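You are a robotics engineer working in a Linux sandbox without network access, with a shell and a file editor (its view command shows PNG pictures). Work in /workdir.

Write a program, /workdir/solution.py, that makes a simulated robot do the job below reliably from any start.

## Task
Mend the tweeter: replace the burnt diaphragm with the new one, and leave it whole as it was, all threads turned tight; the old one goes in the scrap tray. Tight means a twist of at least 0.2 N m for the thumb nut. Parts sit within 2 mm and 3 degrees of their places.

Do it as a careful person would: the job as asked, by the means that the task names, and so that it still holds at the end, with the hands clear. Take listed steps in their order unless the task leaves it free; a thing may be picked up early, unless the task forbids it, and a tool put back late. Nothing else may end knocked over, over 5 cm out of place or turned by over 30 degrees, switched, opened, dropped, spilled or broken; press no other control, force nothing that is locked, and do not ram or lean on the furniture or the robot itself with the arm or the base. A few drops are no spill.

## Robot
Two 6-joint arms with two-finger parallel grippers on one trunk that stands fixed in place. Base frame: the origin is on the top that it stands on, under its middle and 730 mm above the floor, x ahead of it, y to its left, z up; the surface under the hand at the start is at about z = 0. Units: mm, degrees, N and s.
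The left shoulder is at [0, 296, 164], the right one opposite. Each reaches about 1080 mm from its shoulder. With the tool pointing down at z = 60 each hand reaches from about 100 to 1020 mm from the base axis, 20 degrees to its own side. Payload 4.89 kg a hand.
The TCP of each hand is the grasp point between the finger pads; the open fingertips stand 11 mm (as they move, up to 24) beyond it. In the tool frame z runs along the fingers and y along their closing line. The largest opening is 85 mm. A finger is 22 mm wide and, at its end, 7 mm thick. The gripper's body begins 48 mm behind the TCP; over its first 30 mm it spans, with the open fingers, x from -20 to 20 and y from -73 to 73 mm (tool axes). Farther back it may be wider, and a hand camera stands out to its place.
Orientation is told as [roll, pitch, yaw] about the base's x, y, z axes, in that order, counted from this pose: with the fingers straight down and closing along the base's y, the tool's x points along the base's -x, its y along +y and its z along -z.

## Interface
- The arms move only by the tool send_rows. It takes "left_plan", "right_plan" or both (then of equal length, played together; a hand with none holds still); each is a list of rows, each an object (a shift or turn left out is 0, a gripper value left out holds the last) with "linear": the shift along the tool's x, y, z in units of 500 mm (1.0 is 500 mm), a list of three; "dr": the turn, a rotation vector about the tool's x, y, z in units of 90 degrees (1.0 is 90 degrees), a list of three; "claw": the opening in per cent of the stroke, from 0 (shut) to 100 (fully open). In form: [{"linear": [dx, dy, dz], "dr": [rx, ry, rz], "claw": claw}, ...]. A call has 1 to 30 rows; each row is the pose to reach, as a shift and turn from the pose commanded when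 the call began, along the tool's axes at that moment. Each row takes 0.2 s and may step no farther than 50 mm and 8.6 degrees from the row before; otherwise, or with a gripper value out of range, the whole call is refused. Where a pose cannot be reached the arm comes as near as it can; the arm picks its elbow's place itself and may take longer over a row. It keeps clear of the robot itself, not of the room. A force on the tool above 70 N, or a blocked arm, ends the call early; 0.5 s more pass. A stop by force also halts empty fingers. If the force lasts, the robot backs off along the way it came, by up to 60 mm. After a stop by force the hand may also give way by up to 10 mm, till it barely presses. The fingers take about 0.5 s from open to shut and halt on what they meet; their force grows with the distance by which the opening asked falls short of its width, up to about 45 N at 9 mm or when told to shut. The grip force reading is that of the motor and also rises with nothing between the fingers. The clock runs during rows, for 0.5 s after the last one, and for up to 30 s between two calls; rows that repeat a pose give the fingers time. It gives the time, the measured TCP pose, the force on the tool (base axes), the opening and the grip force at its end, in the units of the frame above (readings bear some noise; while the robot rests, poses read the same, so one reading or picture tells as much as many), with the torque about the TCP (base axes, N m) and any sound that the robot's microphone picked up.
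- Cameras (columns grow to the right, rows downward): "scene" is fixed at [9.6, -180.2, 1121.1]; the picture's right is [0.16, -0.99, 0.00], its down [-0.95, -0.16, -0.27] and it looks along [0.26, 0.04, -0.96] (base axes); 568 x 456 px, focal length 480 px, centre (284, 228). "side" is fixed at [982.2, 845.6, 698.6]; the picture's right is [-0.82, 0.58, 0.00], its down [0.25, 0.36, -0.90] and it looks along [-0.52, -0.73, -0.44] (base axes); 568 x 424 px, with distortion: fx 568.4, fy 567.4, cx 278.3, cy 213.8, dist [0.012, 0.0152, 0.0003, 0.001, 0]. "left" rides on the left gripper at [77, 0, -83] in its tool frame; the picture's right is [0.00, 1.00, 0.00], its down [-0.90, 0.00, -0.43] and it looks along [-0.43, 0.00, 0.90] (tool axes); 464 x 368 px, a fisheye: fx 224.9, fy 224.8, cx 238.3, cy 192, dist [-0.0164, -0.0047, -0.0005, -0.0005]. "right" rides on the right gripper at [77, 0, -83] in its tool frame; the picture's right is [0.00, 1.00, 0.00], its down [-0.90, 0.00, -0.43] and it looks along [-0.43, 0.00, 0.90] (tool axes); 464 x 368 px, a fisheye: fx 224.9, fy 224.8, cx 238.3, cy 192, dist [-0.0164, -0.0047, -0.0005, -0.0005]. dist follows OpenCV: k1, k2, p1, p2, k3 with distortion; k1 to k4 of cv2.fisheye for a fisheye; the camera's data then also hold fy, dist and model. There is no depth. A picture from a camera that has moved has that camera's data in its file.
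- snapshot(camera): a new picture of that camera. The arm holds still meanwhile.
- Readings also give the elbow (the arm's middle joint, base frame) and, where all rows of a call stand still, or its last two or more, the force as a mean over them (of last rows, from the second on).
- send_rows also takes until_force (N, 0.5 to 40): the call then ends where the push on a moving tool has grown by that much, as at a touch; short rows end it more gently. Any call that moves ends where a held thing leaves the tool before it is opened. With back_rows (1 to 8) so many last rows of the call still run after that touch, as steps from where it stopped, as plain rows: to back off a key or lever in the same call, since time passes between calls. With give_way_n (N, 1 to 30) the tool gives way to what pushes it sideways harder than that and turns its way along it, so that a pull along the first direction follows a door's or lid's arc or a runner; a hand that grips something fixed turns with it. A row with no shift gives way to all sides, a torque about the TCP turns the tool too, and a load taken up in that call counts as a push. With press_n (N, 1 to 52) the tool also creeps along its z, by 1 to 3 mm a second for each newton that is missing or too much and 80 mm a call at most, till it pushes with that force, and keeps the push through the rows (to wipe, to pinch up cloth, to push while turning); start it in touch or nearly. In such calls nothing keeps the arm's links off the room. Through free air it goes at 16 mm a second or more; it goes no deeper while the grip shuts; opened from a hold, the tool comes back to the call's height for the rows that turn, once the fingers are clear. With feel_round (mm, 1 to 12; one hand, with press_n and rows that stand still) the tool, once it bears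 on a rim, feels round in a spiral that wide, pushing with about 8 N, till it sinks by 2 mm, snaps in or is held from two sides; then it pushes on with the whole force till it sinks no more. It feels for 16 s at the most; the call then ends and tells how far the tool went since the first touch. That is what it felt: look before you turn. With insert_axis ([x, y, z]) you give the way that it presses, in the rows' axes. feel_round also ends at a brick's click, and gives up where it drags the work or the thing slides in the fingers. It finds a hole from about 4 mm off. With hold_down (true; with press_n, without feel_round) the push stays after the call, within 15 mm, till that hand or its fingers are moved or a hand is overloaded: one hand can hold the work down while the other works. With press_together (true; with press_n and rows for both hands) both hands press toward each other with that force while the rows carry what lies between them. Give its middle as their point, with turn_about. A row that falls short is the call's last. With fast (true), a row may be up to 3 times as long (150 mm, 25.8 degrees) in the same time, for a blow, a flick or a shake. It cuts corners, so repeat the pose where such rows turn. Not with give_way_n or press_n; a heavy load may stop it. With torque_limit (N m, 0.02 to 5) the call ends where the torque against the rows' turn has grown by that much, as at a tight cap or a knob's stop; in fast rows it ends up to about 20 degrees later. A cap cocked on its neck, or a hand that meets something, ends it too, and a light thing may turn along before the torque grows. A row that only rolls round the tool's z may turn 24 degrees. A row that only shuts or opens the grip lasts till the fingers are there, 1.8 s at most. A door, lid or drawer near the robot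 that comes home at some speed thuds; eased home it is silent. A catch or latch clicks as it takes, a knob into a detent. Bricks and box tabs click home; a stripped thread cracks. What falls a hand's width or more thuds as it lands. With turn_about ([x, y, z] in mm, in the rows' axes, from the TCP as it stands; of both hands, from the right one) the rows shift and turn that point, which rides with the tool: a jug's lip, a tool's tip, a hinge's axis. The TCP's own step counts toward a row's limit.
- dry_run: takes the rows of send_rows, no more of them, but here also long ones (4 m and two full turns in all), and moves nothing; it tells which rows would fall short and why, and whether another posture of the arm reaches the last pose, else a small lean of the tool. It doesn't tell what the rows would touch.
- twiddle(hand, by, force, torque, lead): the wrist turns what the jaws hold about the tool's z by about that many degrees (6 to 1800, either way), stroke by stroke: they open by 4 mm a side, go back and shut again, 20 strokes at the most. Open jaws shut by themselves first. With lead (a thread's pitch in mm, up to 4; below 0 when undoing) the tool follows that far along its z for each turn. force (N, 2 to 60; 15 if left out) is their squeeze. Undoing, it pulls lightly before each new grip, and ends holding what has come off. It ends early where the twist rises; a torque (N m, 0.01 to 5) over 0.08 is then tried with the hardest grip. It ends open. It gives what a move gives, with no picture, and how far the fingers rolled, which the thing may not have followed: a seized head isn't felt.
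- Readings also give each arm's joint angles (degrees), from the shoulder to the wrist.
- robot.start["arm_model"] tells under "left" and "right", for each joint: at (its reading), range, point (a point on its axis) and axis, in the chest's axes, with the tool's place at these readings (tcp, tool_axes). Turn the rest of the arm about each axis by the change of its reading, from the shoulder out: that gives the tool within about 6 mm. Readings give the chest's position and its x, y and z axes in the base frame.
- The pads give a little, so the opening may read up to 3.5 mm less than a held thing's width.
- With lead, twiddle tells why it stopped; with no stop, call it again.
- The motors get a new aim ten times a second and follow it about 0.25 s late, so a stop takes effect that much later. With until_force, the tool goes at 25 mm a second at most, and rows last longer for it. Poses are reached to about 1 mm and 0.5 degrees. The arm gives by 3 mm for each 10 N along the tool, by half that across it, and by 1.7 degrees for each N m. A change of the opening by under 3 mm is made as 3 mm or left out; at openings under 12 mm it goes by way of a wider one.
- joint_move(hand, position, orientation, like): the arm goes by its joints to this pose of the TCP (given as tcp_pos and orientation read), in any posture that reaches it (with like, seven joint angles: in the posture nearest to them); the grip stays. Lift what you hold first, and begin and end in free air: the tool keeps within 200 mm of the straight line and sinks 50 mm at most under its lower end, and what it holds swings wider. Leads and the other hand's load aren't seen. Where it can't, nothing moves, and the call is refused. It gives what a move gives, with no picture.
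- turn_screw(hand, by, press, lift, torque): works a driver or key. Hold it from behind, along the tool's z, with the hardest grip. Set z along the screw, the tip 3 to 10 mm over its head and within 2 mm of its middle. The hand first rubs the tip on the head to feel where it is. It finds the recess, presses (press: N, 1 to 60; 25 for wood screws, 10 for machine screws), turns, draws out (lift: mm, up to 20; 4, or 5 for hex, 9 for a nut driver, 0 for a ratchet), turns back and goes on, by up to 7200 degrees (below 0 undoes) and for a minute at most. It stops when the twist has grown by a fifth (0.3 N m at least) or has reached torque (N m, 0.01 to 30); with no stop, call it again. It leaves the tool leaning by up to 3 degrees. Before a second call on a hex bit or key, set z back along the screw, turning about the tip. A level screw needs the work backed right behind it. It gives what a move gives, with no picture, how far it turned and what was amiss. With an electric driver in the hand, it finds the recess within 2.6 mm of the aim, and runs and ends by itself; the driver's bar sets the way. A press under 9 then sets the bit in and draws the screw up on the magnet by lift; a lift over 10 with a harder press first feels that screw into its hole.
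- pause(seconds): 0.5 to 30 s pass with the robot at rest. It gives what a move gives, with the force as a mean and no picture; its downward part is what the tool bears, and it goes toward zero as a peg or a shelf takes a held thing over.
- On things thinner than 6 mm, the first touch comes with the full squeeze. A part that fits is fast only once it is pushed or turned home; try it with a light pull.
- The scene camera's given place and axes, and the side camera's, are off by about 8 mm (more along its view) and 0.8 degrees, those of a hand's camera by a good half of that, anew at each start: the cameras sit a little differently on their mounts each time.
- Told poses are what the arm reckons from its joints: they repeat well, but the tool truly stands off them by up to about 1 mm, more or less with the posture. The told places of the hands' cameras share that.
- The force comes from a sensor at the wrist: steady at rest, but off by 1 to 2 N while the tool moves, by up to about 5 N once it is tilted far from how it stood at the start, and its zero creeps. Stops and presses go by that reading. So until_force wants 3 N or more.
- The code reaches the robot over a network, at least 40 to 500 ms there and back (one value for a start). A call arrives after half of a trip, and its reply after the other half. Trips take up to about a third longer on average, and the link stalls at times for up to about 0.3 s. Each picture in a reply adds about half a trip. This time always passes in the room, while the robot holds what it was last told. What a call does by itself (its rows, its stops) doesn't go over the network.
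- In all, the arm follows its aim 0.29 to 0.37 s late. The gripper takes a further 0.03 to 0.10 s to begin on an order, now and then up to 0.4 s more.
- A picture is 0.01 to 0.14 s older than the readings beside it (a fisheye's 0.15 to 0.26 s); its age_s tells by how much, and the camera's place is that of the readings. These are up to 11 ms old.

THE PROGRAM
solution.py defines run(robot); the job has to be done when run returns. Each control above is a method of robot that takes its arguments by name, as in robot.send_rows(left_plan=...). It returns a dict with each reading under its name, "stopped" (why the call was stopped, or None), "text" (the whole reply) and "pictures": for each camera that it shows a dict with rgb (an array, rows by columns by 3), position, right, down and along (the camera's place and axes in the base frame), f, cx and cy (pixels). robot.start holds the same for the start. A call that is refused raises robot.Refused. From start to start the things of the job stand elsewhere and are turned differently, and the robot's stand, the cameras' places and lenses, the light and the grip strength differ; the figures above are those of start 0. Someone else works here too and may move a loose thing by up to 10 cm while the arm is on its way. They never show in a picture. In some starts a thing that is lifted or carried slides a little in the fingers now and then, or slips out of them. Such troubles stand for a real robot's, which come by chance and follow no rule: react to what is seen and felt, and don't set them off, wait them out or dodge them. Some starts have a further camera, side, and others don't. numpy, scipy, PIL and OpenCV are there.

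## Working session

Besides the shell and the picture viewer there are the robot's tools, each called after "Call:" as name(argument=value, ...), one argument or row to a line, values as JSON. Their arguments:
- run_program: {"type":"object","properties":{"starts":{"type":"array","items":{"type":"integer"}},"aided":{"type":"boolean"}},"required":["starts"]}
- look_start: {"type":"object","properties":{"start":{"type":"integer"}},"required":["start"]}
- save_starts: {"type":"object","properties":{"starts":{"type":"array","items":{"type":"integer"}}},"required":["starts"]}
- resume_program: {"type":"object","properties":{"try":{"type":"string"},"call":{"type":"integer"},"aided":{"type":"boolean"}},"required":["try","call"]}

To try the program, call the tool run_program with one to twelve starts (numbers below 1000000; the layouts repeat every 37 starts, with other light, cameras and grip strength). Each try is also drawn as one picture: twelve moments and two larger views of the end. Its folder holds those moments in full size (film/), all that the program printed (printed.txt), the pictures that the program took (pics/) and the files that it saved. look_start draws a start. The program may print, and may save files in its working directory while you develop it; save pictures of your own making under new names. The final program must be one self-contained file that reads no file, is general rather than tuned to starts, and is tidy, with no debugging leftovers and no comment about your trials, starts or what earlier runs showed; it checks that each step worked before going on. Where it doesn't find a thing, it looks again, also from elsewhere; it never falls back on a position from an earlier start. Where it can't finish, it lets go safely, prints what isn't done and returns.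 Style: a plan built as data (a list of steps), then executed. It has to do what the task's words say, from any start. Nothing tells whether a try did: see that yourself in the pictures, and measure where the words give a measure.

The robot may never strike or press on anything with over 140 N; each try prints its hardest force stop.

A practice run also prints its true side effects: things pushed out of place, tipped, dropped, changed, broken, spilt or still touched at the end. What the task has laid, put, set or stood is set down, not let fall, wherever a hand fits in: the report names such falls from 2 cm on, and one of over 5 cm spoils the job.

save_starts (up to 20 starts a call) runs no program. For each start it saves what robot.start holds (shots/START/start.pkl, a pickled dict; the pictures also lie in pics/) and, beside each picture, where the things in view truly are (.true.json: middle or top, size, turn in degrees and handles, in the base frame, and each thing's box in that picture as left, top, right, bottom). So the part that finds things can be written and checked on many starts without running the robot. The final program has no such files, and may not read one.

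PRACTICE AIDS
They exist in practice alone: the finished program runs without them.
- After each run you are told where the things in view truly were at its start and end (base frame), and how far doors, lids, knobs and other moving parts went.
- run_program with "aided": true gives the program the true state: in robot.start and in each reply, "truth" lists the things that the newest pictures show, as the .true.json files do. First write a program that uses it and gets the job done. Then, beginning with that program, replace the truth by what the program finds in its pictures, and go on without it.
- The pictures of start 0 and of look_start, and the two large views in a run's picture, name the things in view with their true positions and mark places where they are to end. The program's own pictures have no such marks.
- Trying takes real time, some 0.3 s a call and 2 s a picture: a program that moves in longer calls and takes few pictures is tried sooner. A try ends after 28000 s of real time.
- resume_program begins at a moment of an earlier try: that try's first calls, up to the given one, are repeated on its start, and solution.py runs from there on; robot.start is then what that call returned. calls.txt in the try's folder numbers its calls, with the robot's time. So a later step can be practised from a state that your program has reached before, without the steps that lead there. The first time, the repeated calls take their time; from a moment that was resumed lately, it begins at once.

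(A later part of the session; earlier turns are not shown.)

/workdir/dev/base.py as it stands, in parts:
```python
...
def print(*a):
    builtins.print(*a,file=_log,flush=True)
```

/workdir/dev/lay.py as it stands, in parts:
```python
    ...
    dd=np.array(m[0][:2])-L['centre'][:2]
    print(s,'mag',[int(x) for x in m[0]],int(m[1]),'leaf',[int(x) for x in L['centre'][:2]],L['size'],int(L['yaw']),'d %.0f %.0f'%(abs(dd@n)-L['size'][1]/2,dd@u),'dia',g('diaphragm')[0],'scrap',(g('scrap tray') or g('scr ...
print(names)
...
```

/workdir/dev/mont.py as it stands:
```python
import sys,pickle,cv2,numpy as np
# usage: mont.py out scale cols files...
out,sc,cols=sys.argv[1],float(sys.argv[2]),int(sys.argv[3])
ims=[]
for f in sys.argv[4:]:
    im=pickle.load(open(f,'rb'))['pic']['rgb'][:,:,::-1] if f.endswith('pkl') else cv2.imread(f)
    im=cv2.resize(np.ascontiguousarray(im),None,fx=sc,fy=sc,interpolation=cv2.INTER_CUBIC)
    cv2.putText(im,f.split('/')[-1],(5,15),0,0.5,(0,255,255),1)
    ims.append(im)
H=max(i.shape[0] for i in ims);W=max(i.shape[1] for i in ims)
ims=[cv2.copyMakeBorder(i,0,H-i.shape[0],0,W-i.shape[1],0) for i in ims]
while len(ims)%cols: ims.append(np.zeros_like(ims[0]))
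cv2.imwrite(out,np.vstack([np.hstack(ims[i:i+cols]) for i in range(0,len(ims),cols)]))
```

View /workdir/v/a.png

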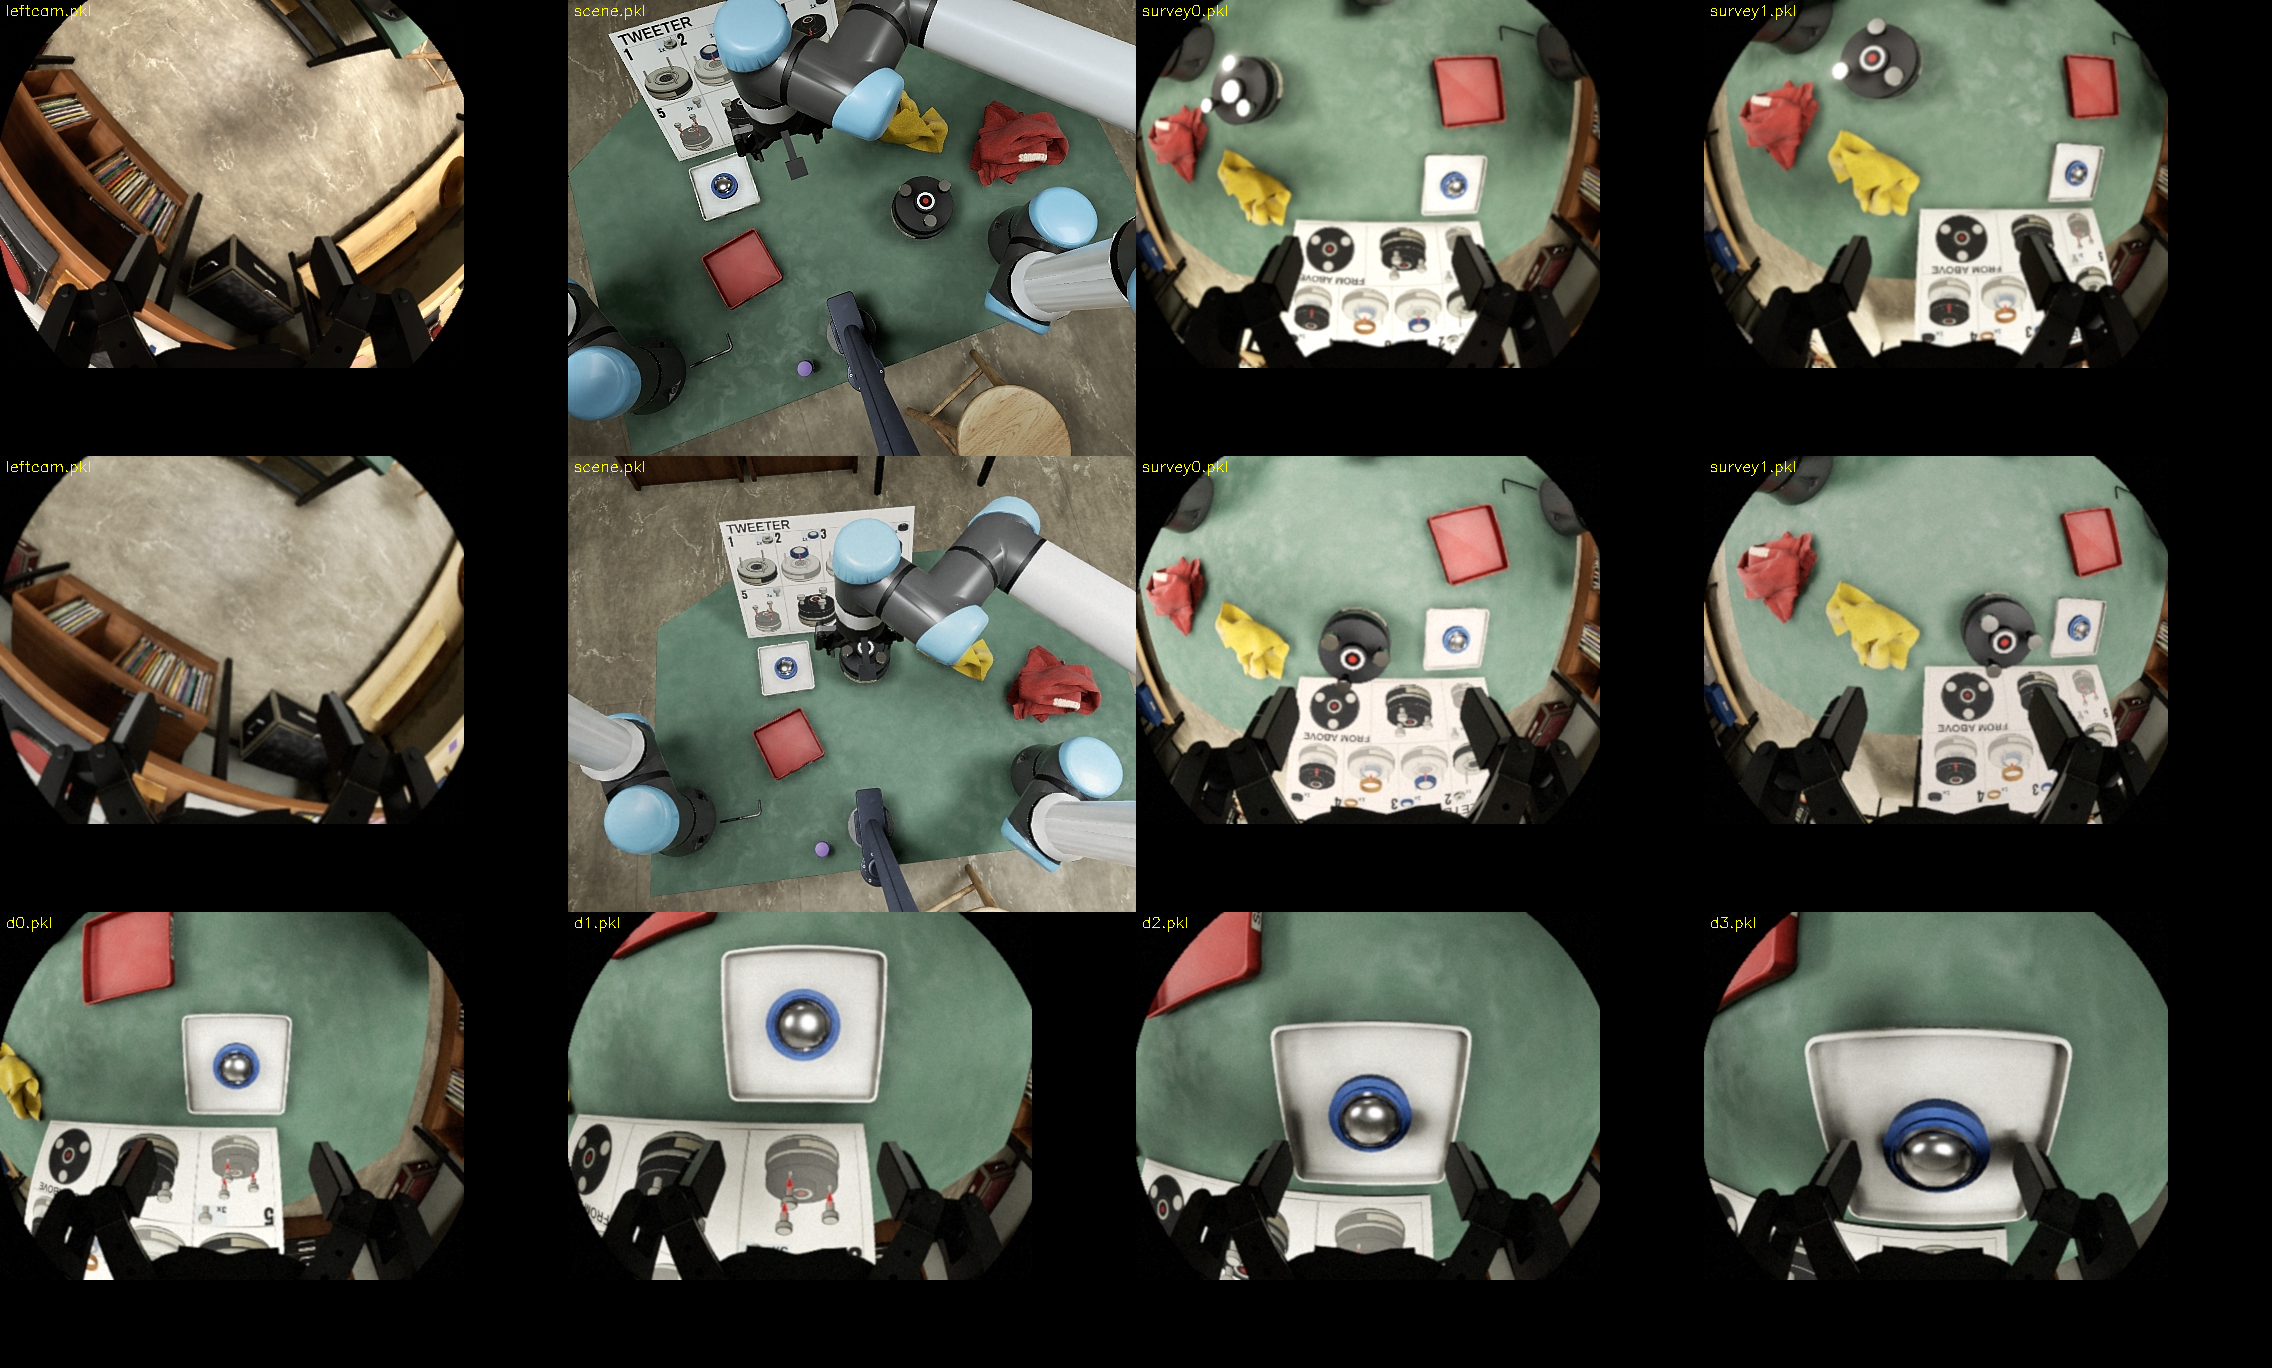

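```bash
cd /workdir; python - <<'E'
import pickle,glob,numpy as np,cv2
np.set_printoptions(precision=3,suppress=True,linewidth=200)
d=pickle.load(open('runs/015_start69/c1.pkl','rb'))
print({k:v for k,v in d['pic'].items() if k!='rgb'}); print(d['state']['right_tcp_pos'],d['state']['right_orientation'])
for r in sorted(glob.glob('runs/01[345]_*')):
    out=[]
    for n in ['survey0','c1','c4','d1','s0']:
        im=pickle.load(open(f'{r}/{n}.pkl','rb'))['pic']['rgb'].astype(np.float32)
        im=cv2.GaussianBlur(im,(0,0),1.5)[20:220,60:400].reshape(-1,3)
        m=(im[:,1]>im[:,0]*1.04)&(im[:,1]>im[:,2]*1.04)&(im[:,1]>50)
        q=im[m]; out.append('%.2f %.2f %3.0f (%.2f)'%(np.median(q[:,0]/q[:,1]),np.median(q[:,2]/q[:,1]),np.median(q[:,1]),m.mean()))
    im=pickle.load(open(f'{r}/c4.pkl','rb'))['pic']['rgb'].astype(np.float32)[:,:,1]
    print(r[5:].ljust(13),' | '.join(out),'noise %.1f'%(1.48*np.median(abs(im-cv2.GaussianBlur(im,(0,0),1.5))[20:220,60:400])))
E
python dev/mont.py v/a.png 0.8 6 runs/01[45]*/c4.pkl runs/013_start{32,9,17,12,4,16,8,22}/c4.pkl
```

```text
{'position': array([ 50.8, -76.2, 232.6]), 'right': array([ 0.497,  0.868, -0.003]), 'down': array([ 0.785, -0.448,  0.428]), 'along': array([ 0.37 , -0.215, -0.904]), 'f': 224.9, 'cx': 238.3, 'cy': 192.0, 'fy': 224.8, 'dist': array([-0.016, -0.005, -0.001, -0.001]), 'model': 'fisheye', 'age_s': 0.205}
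[117.1, -114.2, 149.5] [-0.1, 0.2, -29.9]
013_start12   0.81 0.84 132 (0.74) | 0.81 0.84 119 (0.54) | 0.80 0.83 109 (0.50) | 0.80 0.83 105 (0.58) | 0.80 0.84 117 (0.58) noise 1.0
013_start16   0.81 0.84 139 (0.74) | 0.80 0.84 131 (0.57) | 0.80 0.83 115 (0.60) | 0.81 0.83 143 (0.62) | 0.81 0.84 141 (0.70) noise 1.5
013_start17   0.86 0.78 154 (0.73) | 0.85 0.77 134 (0.58) | 0.86 0.77 106 (0.34) | 0.85 0.76 107 (0.50) | 0.85 0.77 132 (0.71) noise 2.0
013_start19   0.82 0.83 109 (0.73) | 0.82 0.83  97 (0.68) | 0.82 0.83  95 (0.67) | 0.82 0.83 113 (0.38) | 0.82 0.82 101 (0.45) noise 2.5
013_start22   0.86 0.84 151 (0.73) | 0.86 0.84 154 (0.53) | 0.84 0.82 133 (0.52) | 0.85 0.83 155 (0.62) | 0.85 0.83 151 (0.61) noise 1.2
013_start31   0.82 0.80 100 (0.70) | 0.81 0.80 101 (0.66) | 0.82 0.80  78 (0.44) | 0.81 0.80 102 (0.55) | 0.82 0.80  98 (0.68) noise 1.5
013_start32   0.87 0.82 148 (0.73) | 0.85 0.80 121 (0.54) | 0.85 0.79  99 (0.54) | 0.86 0.80 142 (0.61) | 0.86 0.80 139 (0.67) noise 2.3
013_start4    0.72 0.93 115 (0.70) | 0.72 0.93 114 (0.62) | 0.72 0.93 110 (0.50) | 0.72 0.93 130 (0.59) | 0.73 0.94 149 (0.71) noise 0.9
013_start5    0.88 0.80 120 (0.72) | 0.87 0.79 120 (0.78) | 0.87 0.78  88 (0.58) | 0.87 0.79 111 (0.58) | 0.87 0.79 118 (0.71) noise 1.2
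013_start7    0.84 0.80 143 (0.75) | 0.83 0.79 136 (0.80) | 0.82 0.78 125 (0.62) | 0.83 0.79 133 (0.57) | 0.84 0.81 154 (0.73) noise 2.5
013_start8    0.78 0.91 137 (0.73) | 0.77 0.90 129 (0.67) | 0.78 0.91 123 (0.48) | 0.77 0.90 123 (0.60) | 0.78 0.91 134 (0.70) noise 2.4
013_start9    0.81 0.90 119 (0.73) | 0.80 0.90 112 (0.50) | 0.80 0.90 121 (0.49) | 0.80 0.89 116 (0.55) | 0.80 0.89 115 (0.64) noise 1.6
014_start101  0.79 0.87 108 (0.74) | 0.79 0.87 132 (0.65) | 0.80 0.87 106 (0.48) | 0.78 0.86 100 (0.49) | 0.80 0.88 133 (0.68) noise 1.2
014_start202  0.81 0.87 125 (0.74) | 0.81 0.87 123 (0.58) | 0.82 0.87 113 (0.37) | 0.80 0.87 107 (0.50) | 0.81 0.87 113 (0.72) noise 2.1
014_start303  0.81 0.83 116 (0.75) | 0.80 0.83 121 (0.78) | 0.80 0.82 102 (0.60) | 0.81 0.83 128 (0.64) | 0.82 0.84 155 (0.74) noise 1.0
014_start404  0.82 0.82 121 (0.74) | 0.82 0.83 128 (0.61) | 0.81 0.81 104 (0.59) | 0.82 0.82 117 (0.61) | 0.83 0.83 140 (0.71) noise 1.6
014_start42   0.82 0.83 102 (0.73) | 0.82 0.83 104 (0.78) | 0.82 0.82  90 (0.61) | 0.82 0.83 116 (0.59) | 0.83 0.83 118 (0.74) noise 2.0
014_start44   0.73 0.88 132 (0.77) | 0.72 0.87 126 (0.79) | 0.71 0.86  99 (0.60) | 0.73 0.88 129 (0.67) | 0.74 0.89 159 (0.77) noise 1.4
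014_start505  0.83 0.77 123 (0.72) | 0.82 0.77 119 (0.67) | 0.82 0.76  91 (0.57) | 0.83 0.77 113 (0.61) | 0.84 0.78 137 (0.67) noise 1.0
014_start56   0.88 0.79 125 (0.72) | 0.86 0.78 106 (0.78) | 0.86 0.77  94 (0.54) | 0.88 0.80 130 (0.61) | 0.88 0.80 139 (0.75) noise 1.2
015_start46   0.89 0.81 144 (0.74) | 0.89 0.81 154 (0.59) | 0.88 0.81 153 (0.60) | 0.89 0.81 160 (0.60) | 0.87 0.77 133 (0.63) noise 1.0
015_start49   0.89 0.86 153 (0.74) | 0.88 0.86 164 (0.52) | 0.89 0.86 138 (0.52) | 0.88 0.86 162 (0.63) | 0.87 0.84 132 (0.60) noise 2.1
015_start54   0.88 0.89 180 (0.75) | 0.86 0.87 159 (0.64) | 0.88 0.88 158 (0.36) | 0.85 0.86 149 (0.52) | 0.85 0.86 145 (0.72) noise 2.5
015_start68   0.84 0.87 177 (0.75) | 0.84 0.87 187 (0.76) | 0.84 0.87 172 (0.62) | 0.85 0.88 186 (0.60) | 0.83 0.86 155 (0.76) noise 1.2
015_start69   0.81 0.84 136 (0.75) | 0.80 0.84 117 (0.55) | 0.81 0.84 115 (0.54) | 0.81 0.84 131 (0.59) | 0.81 0.84 140 (0.69) noise 2.4
015_start79   0.87 0.84 145 (0.74) | 0.87 0.84 132 (0.75) | 0.87 0.84 150 (0.61) | 0.86 0.84 130 (0.57) | 0.86 0.83 113 (0.70) noise 2.5
015_start81   0.86 0.84 155 (0.76) | 0.85 0.84 155 (0.75) | 0.85 0.84 155 (0.61) | 0.85 0.84 167 (0.67) | 0.83 0.82 128 (0.68) noise 1.0
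015_start93   0.85 0.83 157 (0.75) | 0.84 0.82 141 (0.72) | 0.84 0.82 146 (0.55) | 0.84 0.82 147 (0.61) | 0.83 0.80 123 (0.71) noise 1.6
```

View /workdir/v/a.png

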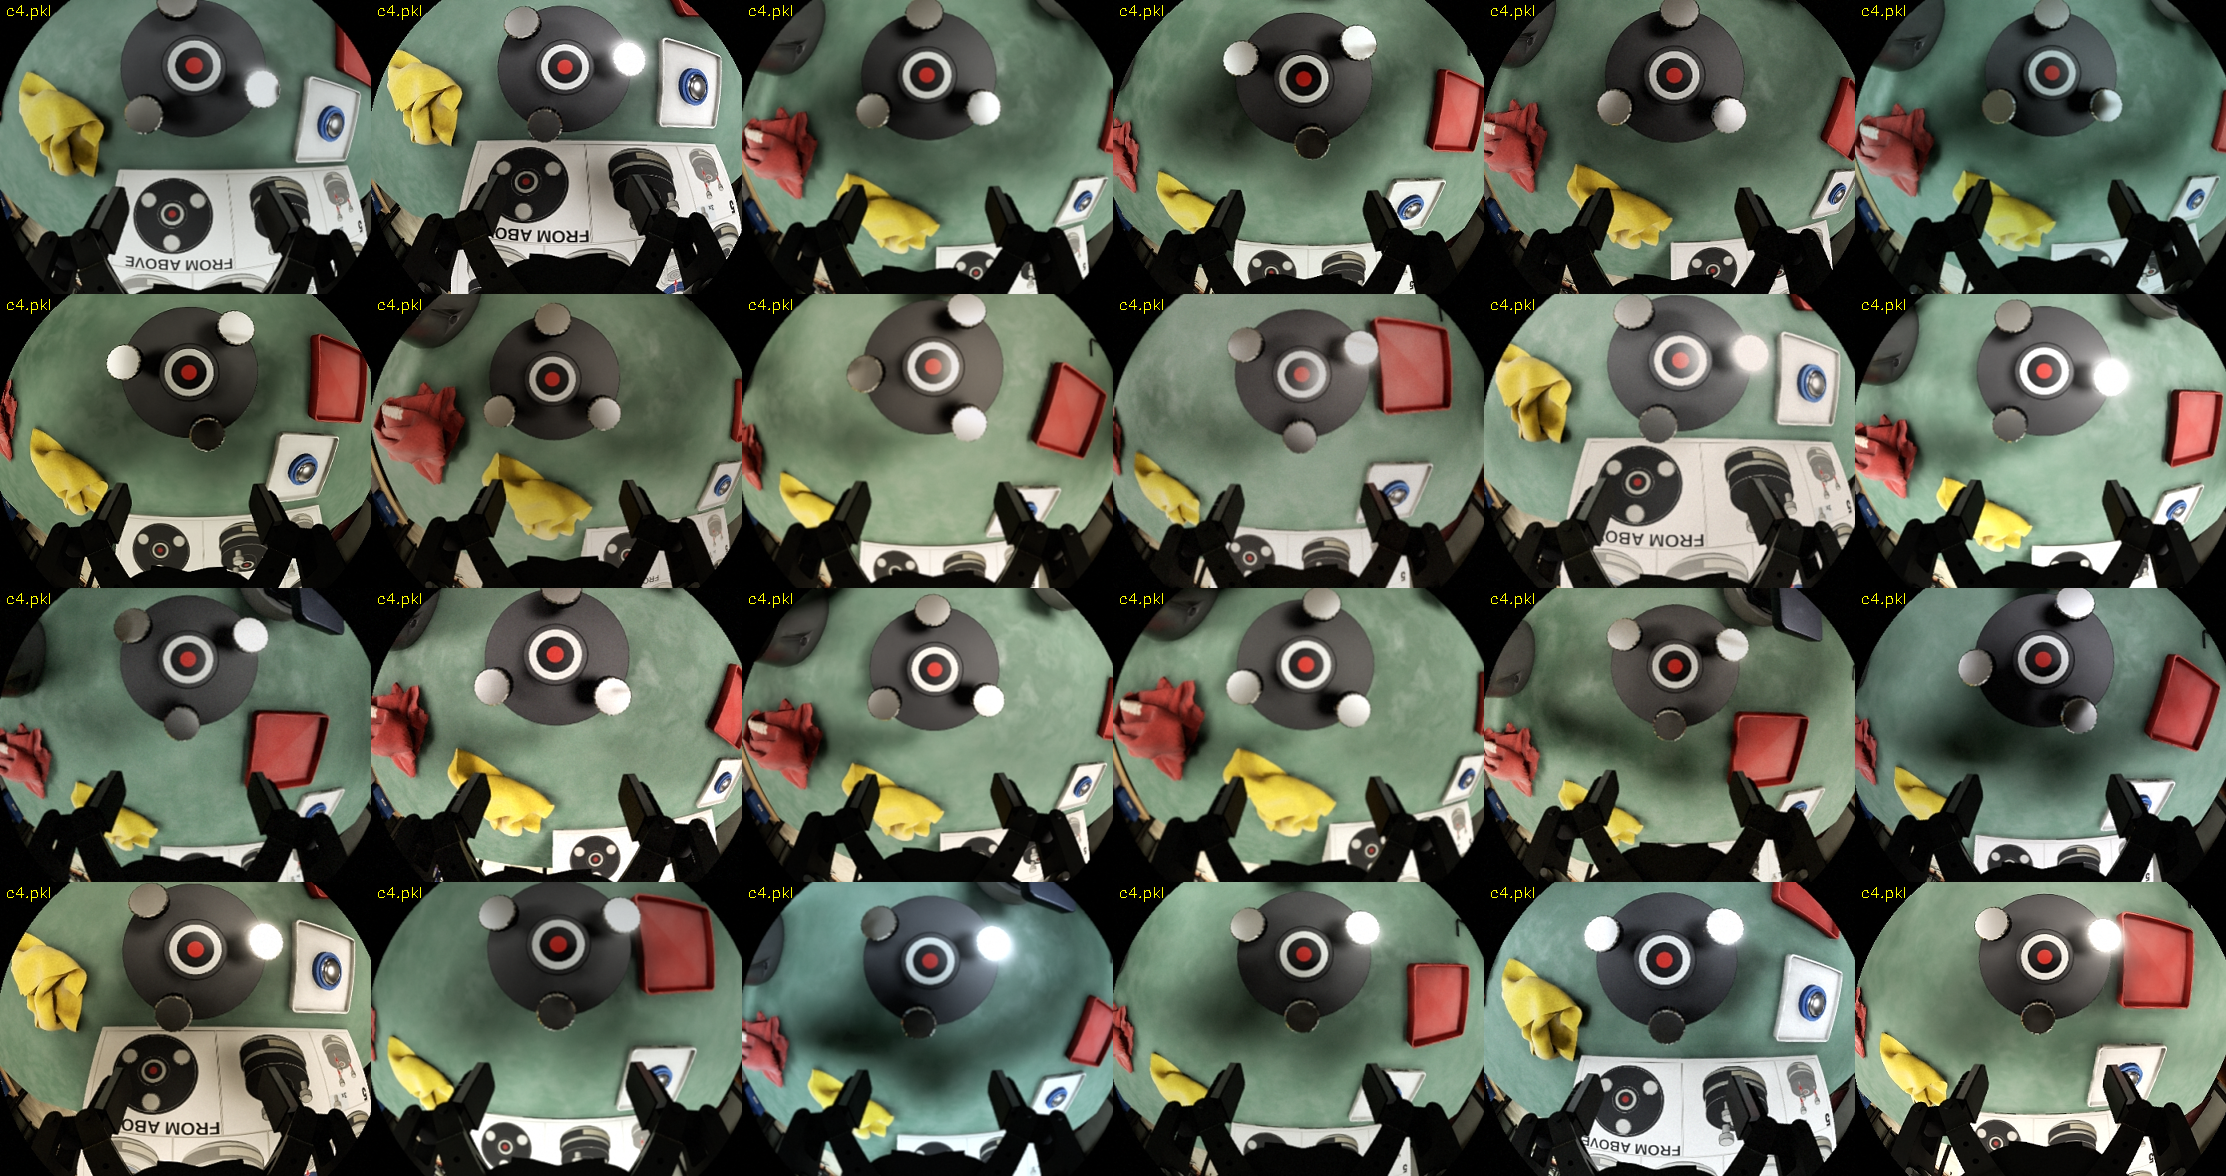

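```bash
mkdir -p /workdir/src; cd /workdir; cat > dev/v0.py <<'E'
import numpy as np, cv2, pickle, glob
from scipy.optimize import least_squares
from scipy.spatial.transform import Rotation
np.set_printoptions(precision=2,suppress=True,linewidth=200)
class View:
    def __init__(self, pic, mount=np.zeros(6), gains=np.ones(3)):
        self.pic=pic
        self.rgb=pic['rgb'].astype(np.float32)*np.float32(gains)
        self.place(mount)
    def place(self,mount):
        pic=self.pic
        told=Rotation.from_matrix(np.column_stack([pic['right'],pic['down'],pic['along']])).as_matrix()
        self.eye=np.asarray(pic['position'],float)+told@mount[:3]
        self.axes=told@Rotation.from_rotvec(mount[3:],degrees=True).as_matrix()
    def pixel(self,points):
        q=(points-self.eye)@self.axes; pic=self.pic
        r=np.hypot(q[...,0],q[...,1])+1e-9
        t=np.arctan2(r,q[...,2]); k=pic['dist']
        s=t*(1+t**2*(k[0]+t**2*(k[1]+t**2*(k[2]+t**2*k[3]))))/r
        return np.stack([pic['cx']+pic['f']*s*q[...,0],pic['cy']+pic['fy']*s*q[...,1]],-1)
    def sample(self,points,img=None):
        uv=self.pixel(points).astype(np.float32)
        return cv2.remap(self.rgb if img is None else img,uv[...,0],uv[...,1],cv2.INTER_CUBIC)
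    def plan(self,c,z,half,res):
        a=np.arange(-half,half+res/2,res); X,Y=np.meshgrid(c[0]+a,c[1]+a,indexing='ij')
        P=np.stack([X,Y,np.full_like(X,z)],-1)
        return self.sample(P),P
    def polar(self,c,z,radii,n=72):
        a=np.arange(n)*2*np.pi/n; u=np.stack([np.cos(a),np.sin(a),0*a],-1)
        P=np.r_[c[:2],z]+u[:,None,:]*radii[None,:,None]
        return self.sample(P),u
def load(r,n):
    d=pickle.load(open(f'{r}/{n}.pkl','rb')); return d
def tr(d,name): return [t for t in d['truth'] if t['name']==name]
E
cat > dev/t1.py <<'E'
import sys; sys.path.insert(0,'dev')
from v0 import *
from scipy.ndimage import gaussian_filter1d
print(load('runs/015_start69','c1')['pic']['right'].tolist(),load('runs/015_start69','c1')['pic']['dist'].tolist())
def bull(v,c,z):
    im,P=v.plan(c,z,45,0.5); g=im.mean(2)
    a=np.arange(-44,45)*0.5; r=np.hypot(*np.meshgrid(a,a))
    T=((r>13)&(r<18.5)).astype(np.float32)+0.35*(r<6.5); T=cv2.GaussianBlur(T,(0,0),1.5).astype(np.float32)
    s=cv2.matchTemplate(g,T,cv2.TM_CCOEFF_NORMED); i,j=np.unravel_index(s.argmax(),s.shape)
    c=P[i+44,j+44,:2].copy(); sc=s.max()
    rad=np.arange(9,23,0.1)
    for it in range(2):
        pol,u=v.polar(c,z,rad); g=gaussian_filter1d(pol.mean(2),3,axis=1,order=1)
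        def cen(w): w=np.clip(w-0.4*w.max(1,keepdims=True),0,None); return (w*rad).sum(1)/(w.sum(1)+1e-9)
        ri=cen(g*(rad<16)); ro=cen(-g*(rad>15))
        m=(ri+ro)/2; A=np.c_[u[:,:2],np.ones(len(u))]
        w=np.ones(len(u))
        for k in range(5):
            x=np.linalg.lstsq(A*w[:,None],m*w,rcond=None)[0]; e=m-A@x; w=1/np.sqrt(1+(e/0.15)**2)
        pts=np.r_[c,z]+u*m[:,None]
        c=c+x[:2]
    return c,sc,x[2],np.median(ri),np.median(ro),np.median(abs(e)),v.pixel(pts)[abs(e)<0.4]
for r in sorted(glob.glob('runs/015_*'))+sorted(glob.glob('runs/014_*'))[1:]:
    vs=[];obs=[]
    for k in range(9):
        d=load(r,f'c{k}'); v=View(d['pic']); c0=np.array(tr(d,'back cover')[0]['centre'][:2])
        c,sc,rm,ri,ro,e,uv=bull(v,c0,97)
        if r.endswith('69'): print(k,c-c0,'%.2f %.2f %.2f %.2f %.3f'%(sc,rm,ri,ro,e))
        if sc>0.7: vs.append(v); obs.append((v.pixel(np.r_[c,97]),c,rm))
    def res(x):
        out=[]
        for v,(uv,c,rm) in zip(vs,obs):
            v.place(x[:6]); out+=list(v.pixel(np.r_[x[6:8],97])-uv)
        return np.r_[np.array(out)/0.3,x[:3]/4,x[3:6]/0.5]
    s=least_squares(res,np.r_[np.zeros(6),c0],loss='soft_l1'); e=res(s.x)[:-6]*0.3
    cov=np.linalg.inv(s.jac.T@s.jac)
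    rms=[bull(v,c0,97)[2] for v in vs]
    print(r[5:],len(vs),s.x[:6],s.x[6:]-c0,'px rms %.2f max %.2f'%(e.std(),abs(e).max()),'sd',np.sqrt(np.diag(cov)),'r %.2f %.2f'%(np.mean(rms),np.std(rms)))
E
python dev/t1.py
```

```text
[0.4973, 0.8676, -0.0028] [-0.0164, -0.0047, -0.0005, -0.0005]
015_start46 8 [-0.91 -1.95  4.21 -0.69  0.52 -0.36] [0.74 0.3 ] px rms 0.13 max 0.42 sd [0.5  0.44 0.37 0.15 0.18 0.14 0.13 0.14] r 15.52 0.04
015_start49 8 [ 1.65 -3.75 -3.58 -0.17  0.04  0.48] [0.38 0.21] px rms 0.20 max 0.40 sd [0.58 0.58 0.44 0.2  0.2  0.14 0.14 0.15] r 15.51 0.04
015_start54 8 [-3.29  2.04  9.51 -0.11  0.1  -0.3 ] [ 0.2 -0.4] px rms 0.12 max 0.28 sd [0.38 0.42 0.39 0.15 0.14 0.11 0.13 0.14] r 15.52 0.05
015_start68 8 [ 0.91 -0.97 -1.91 -0.08  0.41 -0.15] [0.42 0.27] px rms 0.12 max 0.33 sd [0.43 0.44 0.42 0.15 0.15 0.12 0.14 0.14] r 15.54 0.03
0 [-3.54 -2.51] 0.97 15.59 12.63 18.55 0.047
1 [-3.37 -2.62] 0.95 15.69 12.89 18.49 0.031
2 [-2.95  1.95] 0.98 15.72 12.91 18.51 0.032
3 [ 1.18 -4.04] 0.90 15.73 13.01 18.47 0.045
4 [-2.84 -3.27] 0.97 15.63 12.91 18.34 0.031
5 [-2.59 -3.6 ] 0.98 15.58 12.71 18.48 0.050
6 [-2.81 -4.16] 0.97 15.62 12.85 18.39 0.036
7 [-2.44 -3.49] 0.64 15.73 13.09 18.40 0.107
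8 [-2.62 -3.82] 0.87 15.60 12.85 18.35 0.046
015_start69 8 [ 2.67  1.93  2.24  0.13  0.19 -0.28] [-0.4  -0.62] px rms 0.17 max 0.53 sd [0.46 0.44 0.39 0.15 0.16 0.13 0.15 0.14] r 15.51 0.04
015_start79 8 [ 5.12  0.56  9.68 -0.45  0.14 -0.18] [0.2  0.48] px rms 0.14 max 0.37 sd [0.37 0.42 0.36 0.15 0.14 0.12 0.14 0.14] r 15.50 0.02
015_start81 8 [ -0.97  -1.99 -10.25  -0.15  -0.15   0.28] [-0.7  0.2] px rms 0.13 max 0.42 sd [0.48 0.51 0.44 0.16 0.16 0.14 0.15 0.15] r 15.51 0.03
015_start93 8 [-1.73 -2.29 -0.37  0.01  0.05  0.01] [ 0.29 -0.16] px rms 0.11 max 0.27 sd [0.43 0.43 0.41 0.15 0.15 0.12 0.14 0.15] r 15.49 0.02
014_start202 8 [-2.87  7.54 -1.47 -0.48  0.01  0.12] [-0.82  1.55] px rms 0.13 max 0.24 sd [0.44 0.48 0.53 0.16 0.15 0.14 0.15 0.12] r 15.51 0.01
014_start303 8 [ 5.23 -0.88 -0.76 -0.07 -0.02 -0.21] [-0.27 -1.13] px rms 0.09 max 0.22 sd [0.4  0.51 0.46 0.18 0.14 0.14 0.13 0.12] r 15.50 0.02
014_start404 8 [-0.07 -4.39 -0.2  -0.34 -0.08 -0.22] [0.66 1.01] px rms 0.10 max 0.23 sd [0.42 0.45 0.47 0.15 0.15 0.14 0.14 0.13] r 15.56 0.04
014_start42 8 [ 1.34 -2.58  3.54 -0.39 -0.25  0.35] [0.68 1.71] px rms 0.12 max 0.27 sd [0.4  0.47 0.46 0.16 0.14 0.14 0.14 0.12] r 15.55 0.03
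014_start44 8 [-4.25  2.42 -5.07 -0.32  0.35 -0.62] [-1.58  0.23] px rms 0.11 max 0.22 sd [0.47 0.52 0.51 0.18 0.16 0.15 0.14 0.12] r 15.55 0.02
014_start505 8 [ 1.17 -3.68 -0.08 -0.04 -0.22 -0.08] [ 0.39 -1.61] px rms 0.08 max 0.16 sd [0.41 0.43 0.46 0.15 0.15 0.14 0.14 0.12] r 15.54 0.04
014_start56 9 [-0.72 -1.72 -6.59 -0.03  0.02 -0.29] [-1.56 -1.12] px rms 0.13 max 0.30 sd [0.46 0.53 0.45 0.18 0.15 0.13 0.14 0.13] r 15.52 0.04
```

```bash
cd /workdir; ls runs/003_start0 runs/004_start0 runs/005_start0 runs/007_start0| tr '\n' ' '; cat > dev/t2.py <<'E'
import sys; sys.path.insert(0,'dev')
from v0 import *
src=open('dev/t1.py').read(); exec(src[src.index('from scipy.nd'):src.index("print(load")]); exec(src[src.index('def bull'):src.index('for r in sorted')])
vs=[];obs=[];c0=np.array([210,-111.])
for f in sorted(glob.glob('runs/00[345]_start0/*.pkl')+glob.glob('runs/007_start0/*.pkl')):
    d=pickle.load(open(f,'rb'))
    if d['pic'].get('model')!='fisheye': continue
    v=View(d['pic']); c,sc,rm,ri,ro,e,uv=bull(v,c0,97)
    print(f,d['state']['left_tcp_pos'],d['state']['left_orientation'],c,round(sc,2))
    if sc>0.85: vs.append(v); obs.append((v.pixel(np.r_[c,97]),c,rm))
def res(x):
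    out=[]
    for v,(uv,c,rm) in zip(vs,obs):
        v.place(x[:6]); out+=list(v.pixel(np.r_[x[6:8],97])-uv)
    return np.r_[np.array(out)/0.3,x[:3]/4,x[3:6]/0.5]
s=least_squares(res,np.r_[np.zeros(6),c0],loss='soft_l1'); e=res(s.x)[:-6]*0.3
print(s.x,e.std(),np.sqrt(np.diag(np.linalg.inv(s.jac.T@s.jac))),[round(bull(v,c0,97)[2],2) for v in vs]); np.save('dev/mount0.npy',s.x[:6])
E
python dev/t2.py
```

```text
runs/003_start0: c0.pkl c1.pkl c2.pkl c3.pkl c4.pkl calls.txt d0.pkl d1.pkl film film.png leaf-70.pkl leaf130.pkl leaf30.pkl pics printed.txt solution.py  runs/004_start0: calls.txt film film.png n0.pkl n1.pkl n2.pkl n3.pkl n4.pkl n5.pkl pics printed.txt s0.pkl s1.pkl solution.py  runs/005_start0: calls.txt film film.png n6.pkl pics printed.txt solution.py  runs/007_start0: calls.txt film film.png lifted.pkl log.txt off.pkl pics printed.txt solution.py runs/003_start0/c0.pkl [210.4, -111.7, 200.8] [0.2, -0.2, 0.0] [ 209.77 -116.3 ] 0.9
runs/003_start0/c1.pkl [250.2, -110.5, 149.6] [-0.1, 0.4, 0.0] [ 212.4  -114.64] 0.86
runs/003_start0/c2.pkl [210.3, -111.8, 150.0] [0.1, -0.3, -89.9] [ 207.14 -109.41] 0.82
runs/003_start0/c3.pkl [209.3, 19.3, 150.0] [0.0, -0.3, -89.8] [207.37 -99.22] 0.61
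runs/003_start0/c4.pkl [210.3, -0.8, 50.2] [-0.1, 0.3, -90.3] [ 187. -134.] 0.0
runs/003_start0/d0.pkl [394.2, 188.2, 100.2] [0.0, 0.2, 0.2] [ 187. -134.] 0.0
runs/003_start0/d1.pkl [394.0, 188.1, 60.2] [0.1, 0.4, -0.3] [ 187. -134.] 0.0
runs/003_start0/leaf-70.pkl [517.4, -69.7, 244.0] [0.0, -25.1, 0.2] [ 187. -134.] 0.0
runs/003_start0/leaf130.pkl [517.5, 130.4, 244.1] [0.1, -24.9, -0.2] [ 187. -134.] 0.0
runs/003_start0/leaf30.pkl [517.5, 29.4, 243.5] [0.1, -25.2, 0.2] [ 187. -134.] 0.0
runs/004_start0/n0.pkl [253.5, -126.8, 189.9] [0.1, 0.1, -90.0] [ 208.88 -110.59] 0.91
runs/004_start0/n1.pkl [252.1, -126.2, 139.9] [0.1, 0.0, -90.1] [ 209.55 -109.38] 0.83
runs/004_start0/n2.pkl [253.3, -126.0, 122.3] [0.1, 0.0, -90.1] [ 210.02 -109.37] 0.71
runs/004_start0/n3.pkl [253.3, -126.2, 122.9] [-0.3, 0.1, 90.2] [ 217.7  -113.64] 0.56
runs/004_start0/n4.pkl [253.4, -125.2, 125.0] [0.8, -0.4, 90.1] [ 217.58 -113.95] 0.62
runs/004_start0/n5.pkl [253.5, -125.6, 126.9] [0.5, -0.2, 89.8] [ 217.51 -113.58] 0.65
runs/004_start0/s0.pkl [243.6, -20.5, 232.0] [-0.2, -39.8, -109.6] [ 205.79 -111.66] 0.85
runs/004_start0/s1.pkl [236.6, -37.0, 163.6] [0.0, -40.3, -110.2] [ 209.15 -104.59] 0.75
runs/005_start0/n6.pkl [254.4, -125.5, 128.9] [-0.1, 0.7, -24.7] [ 210.26 -114.19] 0.84
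runs/007_start0/lifted.pkl [253.1, -125.7, 151.4] [0.0, 0.2, 102.7] [ 217.9  -111.24] 0.74
runs/007_start0/off.pkl [252.9, -125.8, 131.0] [0.0, 0.2, 102.8] [ 218.25 -112.32] 0.63
[   0.35   -1.92  -10.12   -1.04    1.29   -0.07  211.34 -111.34] 0.12919516911682777 [1.69 3.01 9.22 0.92 0.36 0.5  1.04 1.08] [np.float64(15.71), np.float64(15.69), np.float64(15.63)]
```

```bash
cd /workdir; sed -i "s|for f in sorted.*|for f in [f'runs/003_start0/c{i}.pkl' for i in range(4)]+[f'runs/004_start0/n{i}.pkl' for i in range(4)]+['runs/004_start0/s0.pkl','runs/004_start0/s1.pkl']:|; s/sc>0.85/sc>0.5/" dev/t2.py; python dev/t2.py | tail -1
cat > dev/t3.py <<'E'
import sys; sys.path.insert(0,'dev')
from v0 import *
m=np.load('dev/mount0.npy')
ims=[]
for f,c,z in [('008_start0/in0',(207.3,-113),74),('008_start0/in0',(207.3,-113),48),('009_start0/seat0',(207.3,-113),48),('011_start0/dseat',(207.3,-113),60),('009_start0/r4',(259.5,30),14),('008_start0/cover0',(210,-111),79)]:
    d=pickle.load(open(f'runs/{f}.pkl','rb')); v=View(d['pic'],m); im,P=v.plan(c,z,70,0.2); im=np.clip(255*(np.clip(im,0,255)/255)**0.7,0,255).astype(np.uint8)[:,:,::-1].copy()
    for r in range(10,70,10): 
        for a in range(0,360,10): cv2.circle(im,(int(350+r*5*np.cos(np.radians(a))),int(350+r*5*np.sin(np.radians(a)))),1,(0,255,255))
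    ims.append(im); print(f,v.eye)
cv2.imwrite('v/a.png',np.vstack([np.hstack(ims[:3]),np.hstack(ims[3:])]))
E
python dev/t3.py
```

```text
[   4.13   -1.03   -8.43   -0.62    0.04    0.11  211.   -110.53] 0.6399881430737528 [0.62 0.67 0.71 0.22 0.21 0.14 0.24 0.21] [np.float64(15.56), np.float64(15.52), np.float64(15.72), np.float64(15.74), np.float64(15.58), np.float64(15.6), np.float64(15.65), np.float64(15.31), np.float64(15.73), np.float64(15.52)]
008_start0/in0 [ 149.42 -105.59  240.77]
008_start0/in0 [ 149.42 -105.59  240.77]
009_start0/seat0 [ 150.94 -107.05  210.21]
011_start0/dseat [133.98 -81.95 221.32]
009_start0/r4 [187.85  64.3  161.07]
008_start0/cover0 [ 149.64 -106.69  260.38]
```

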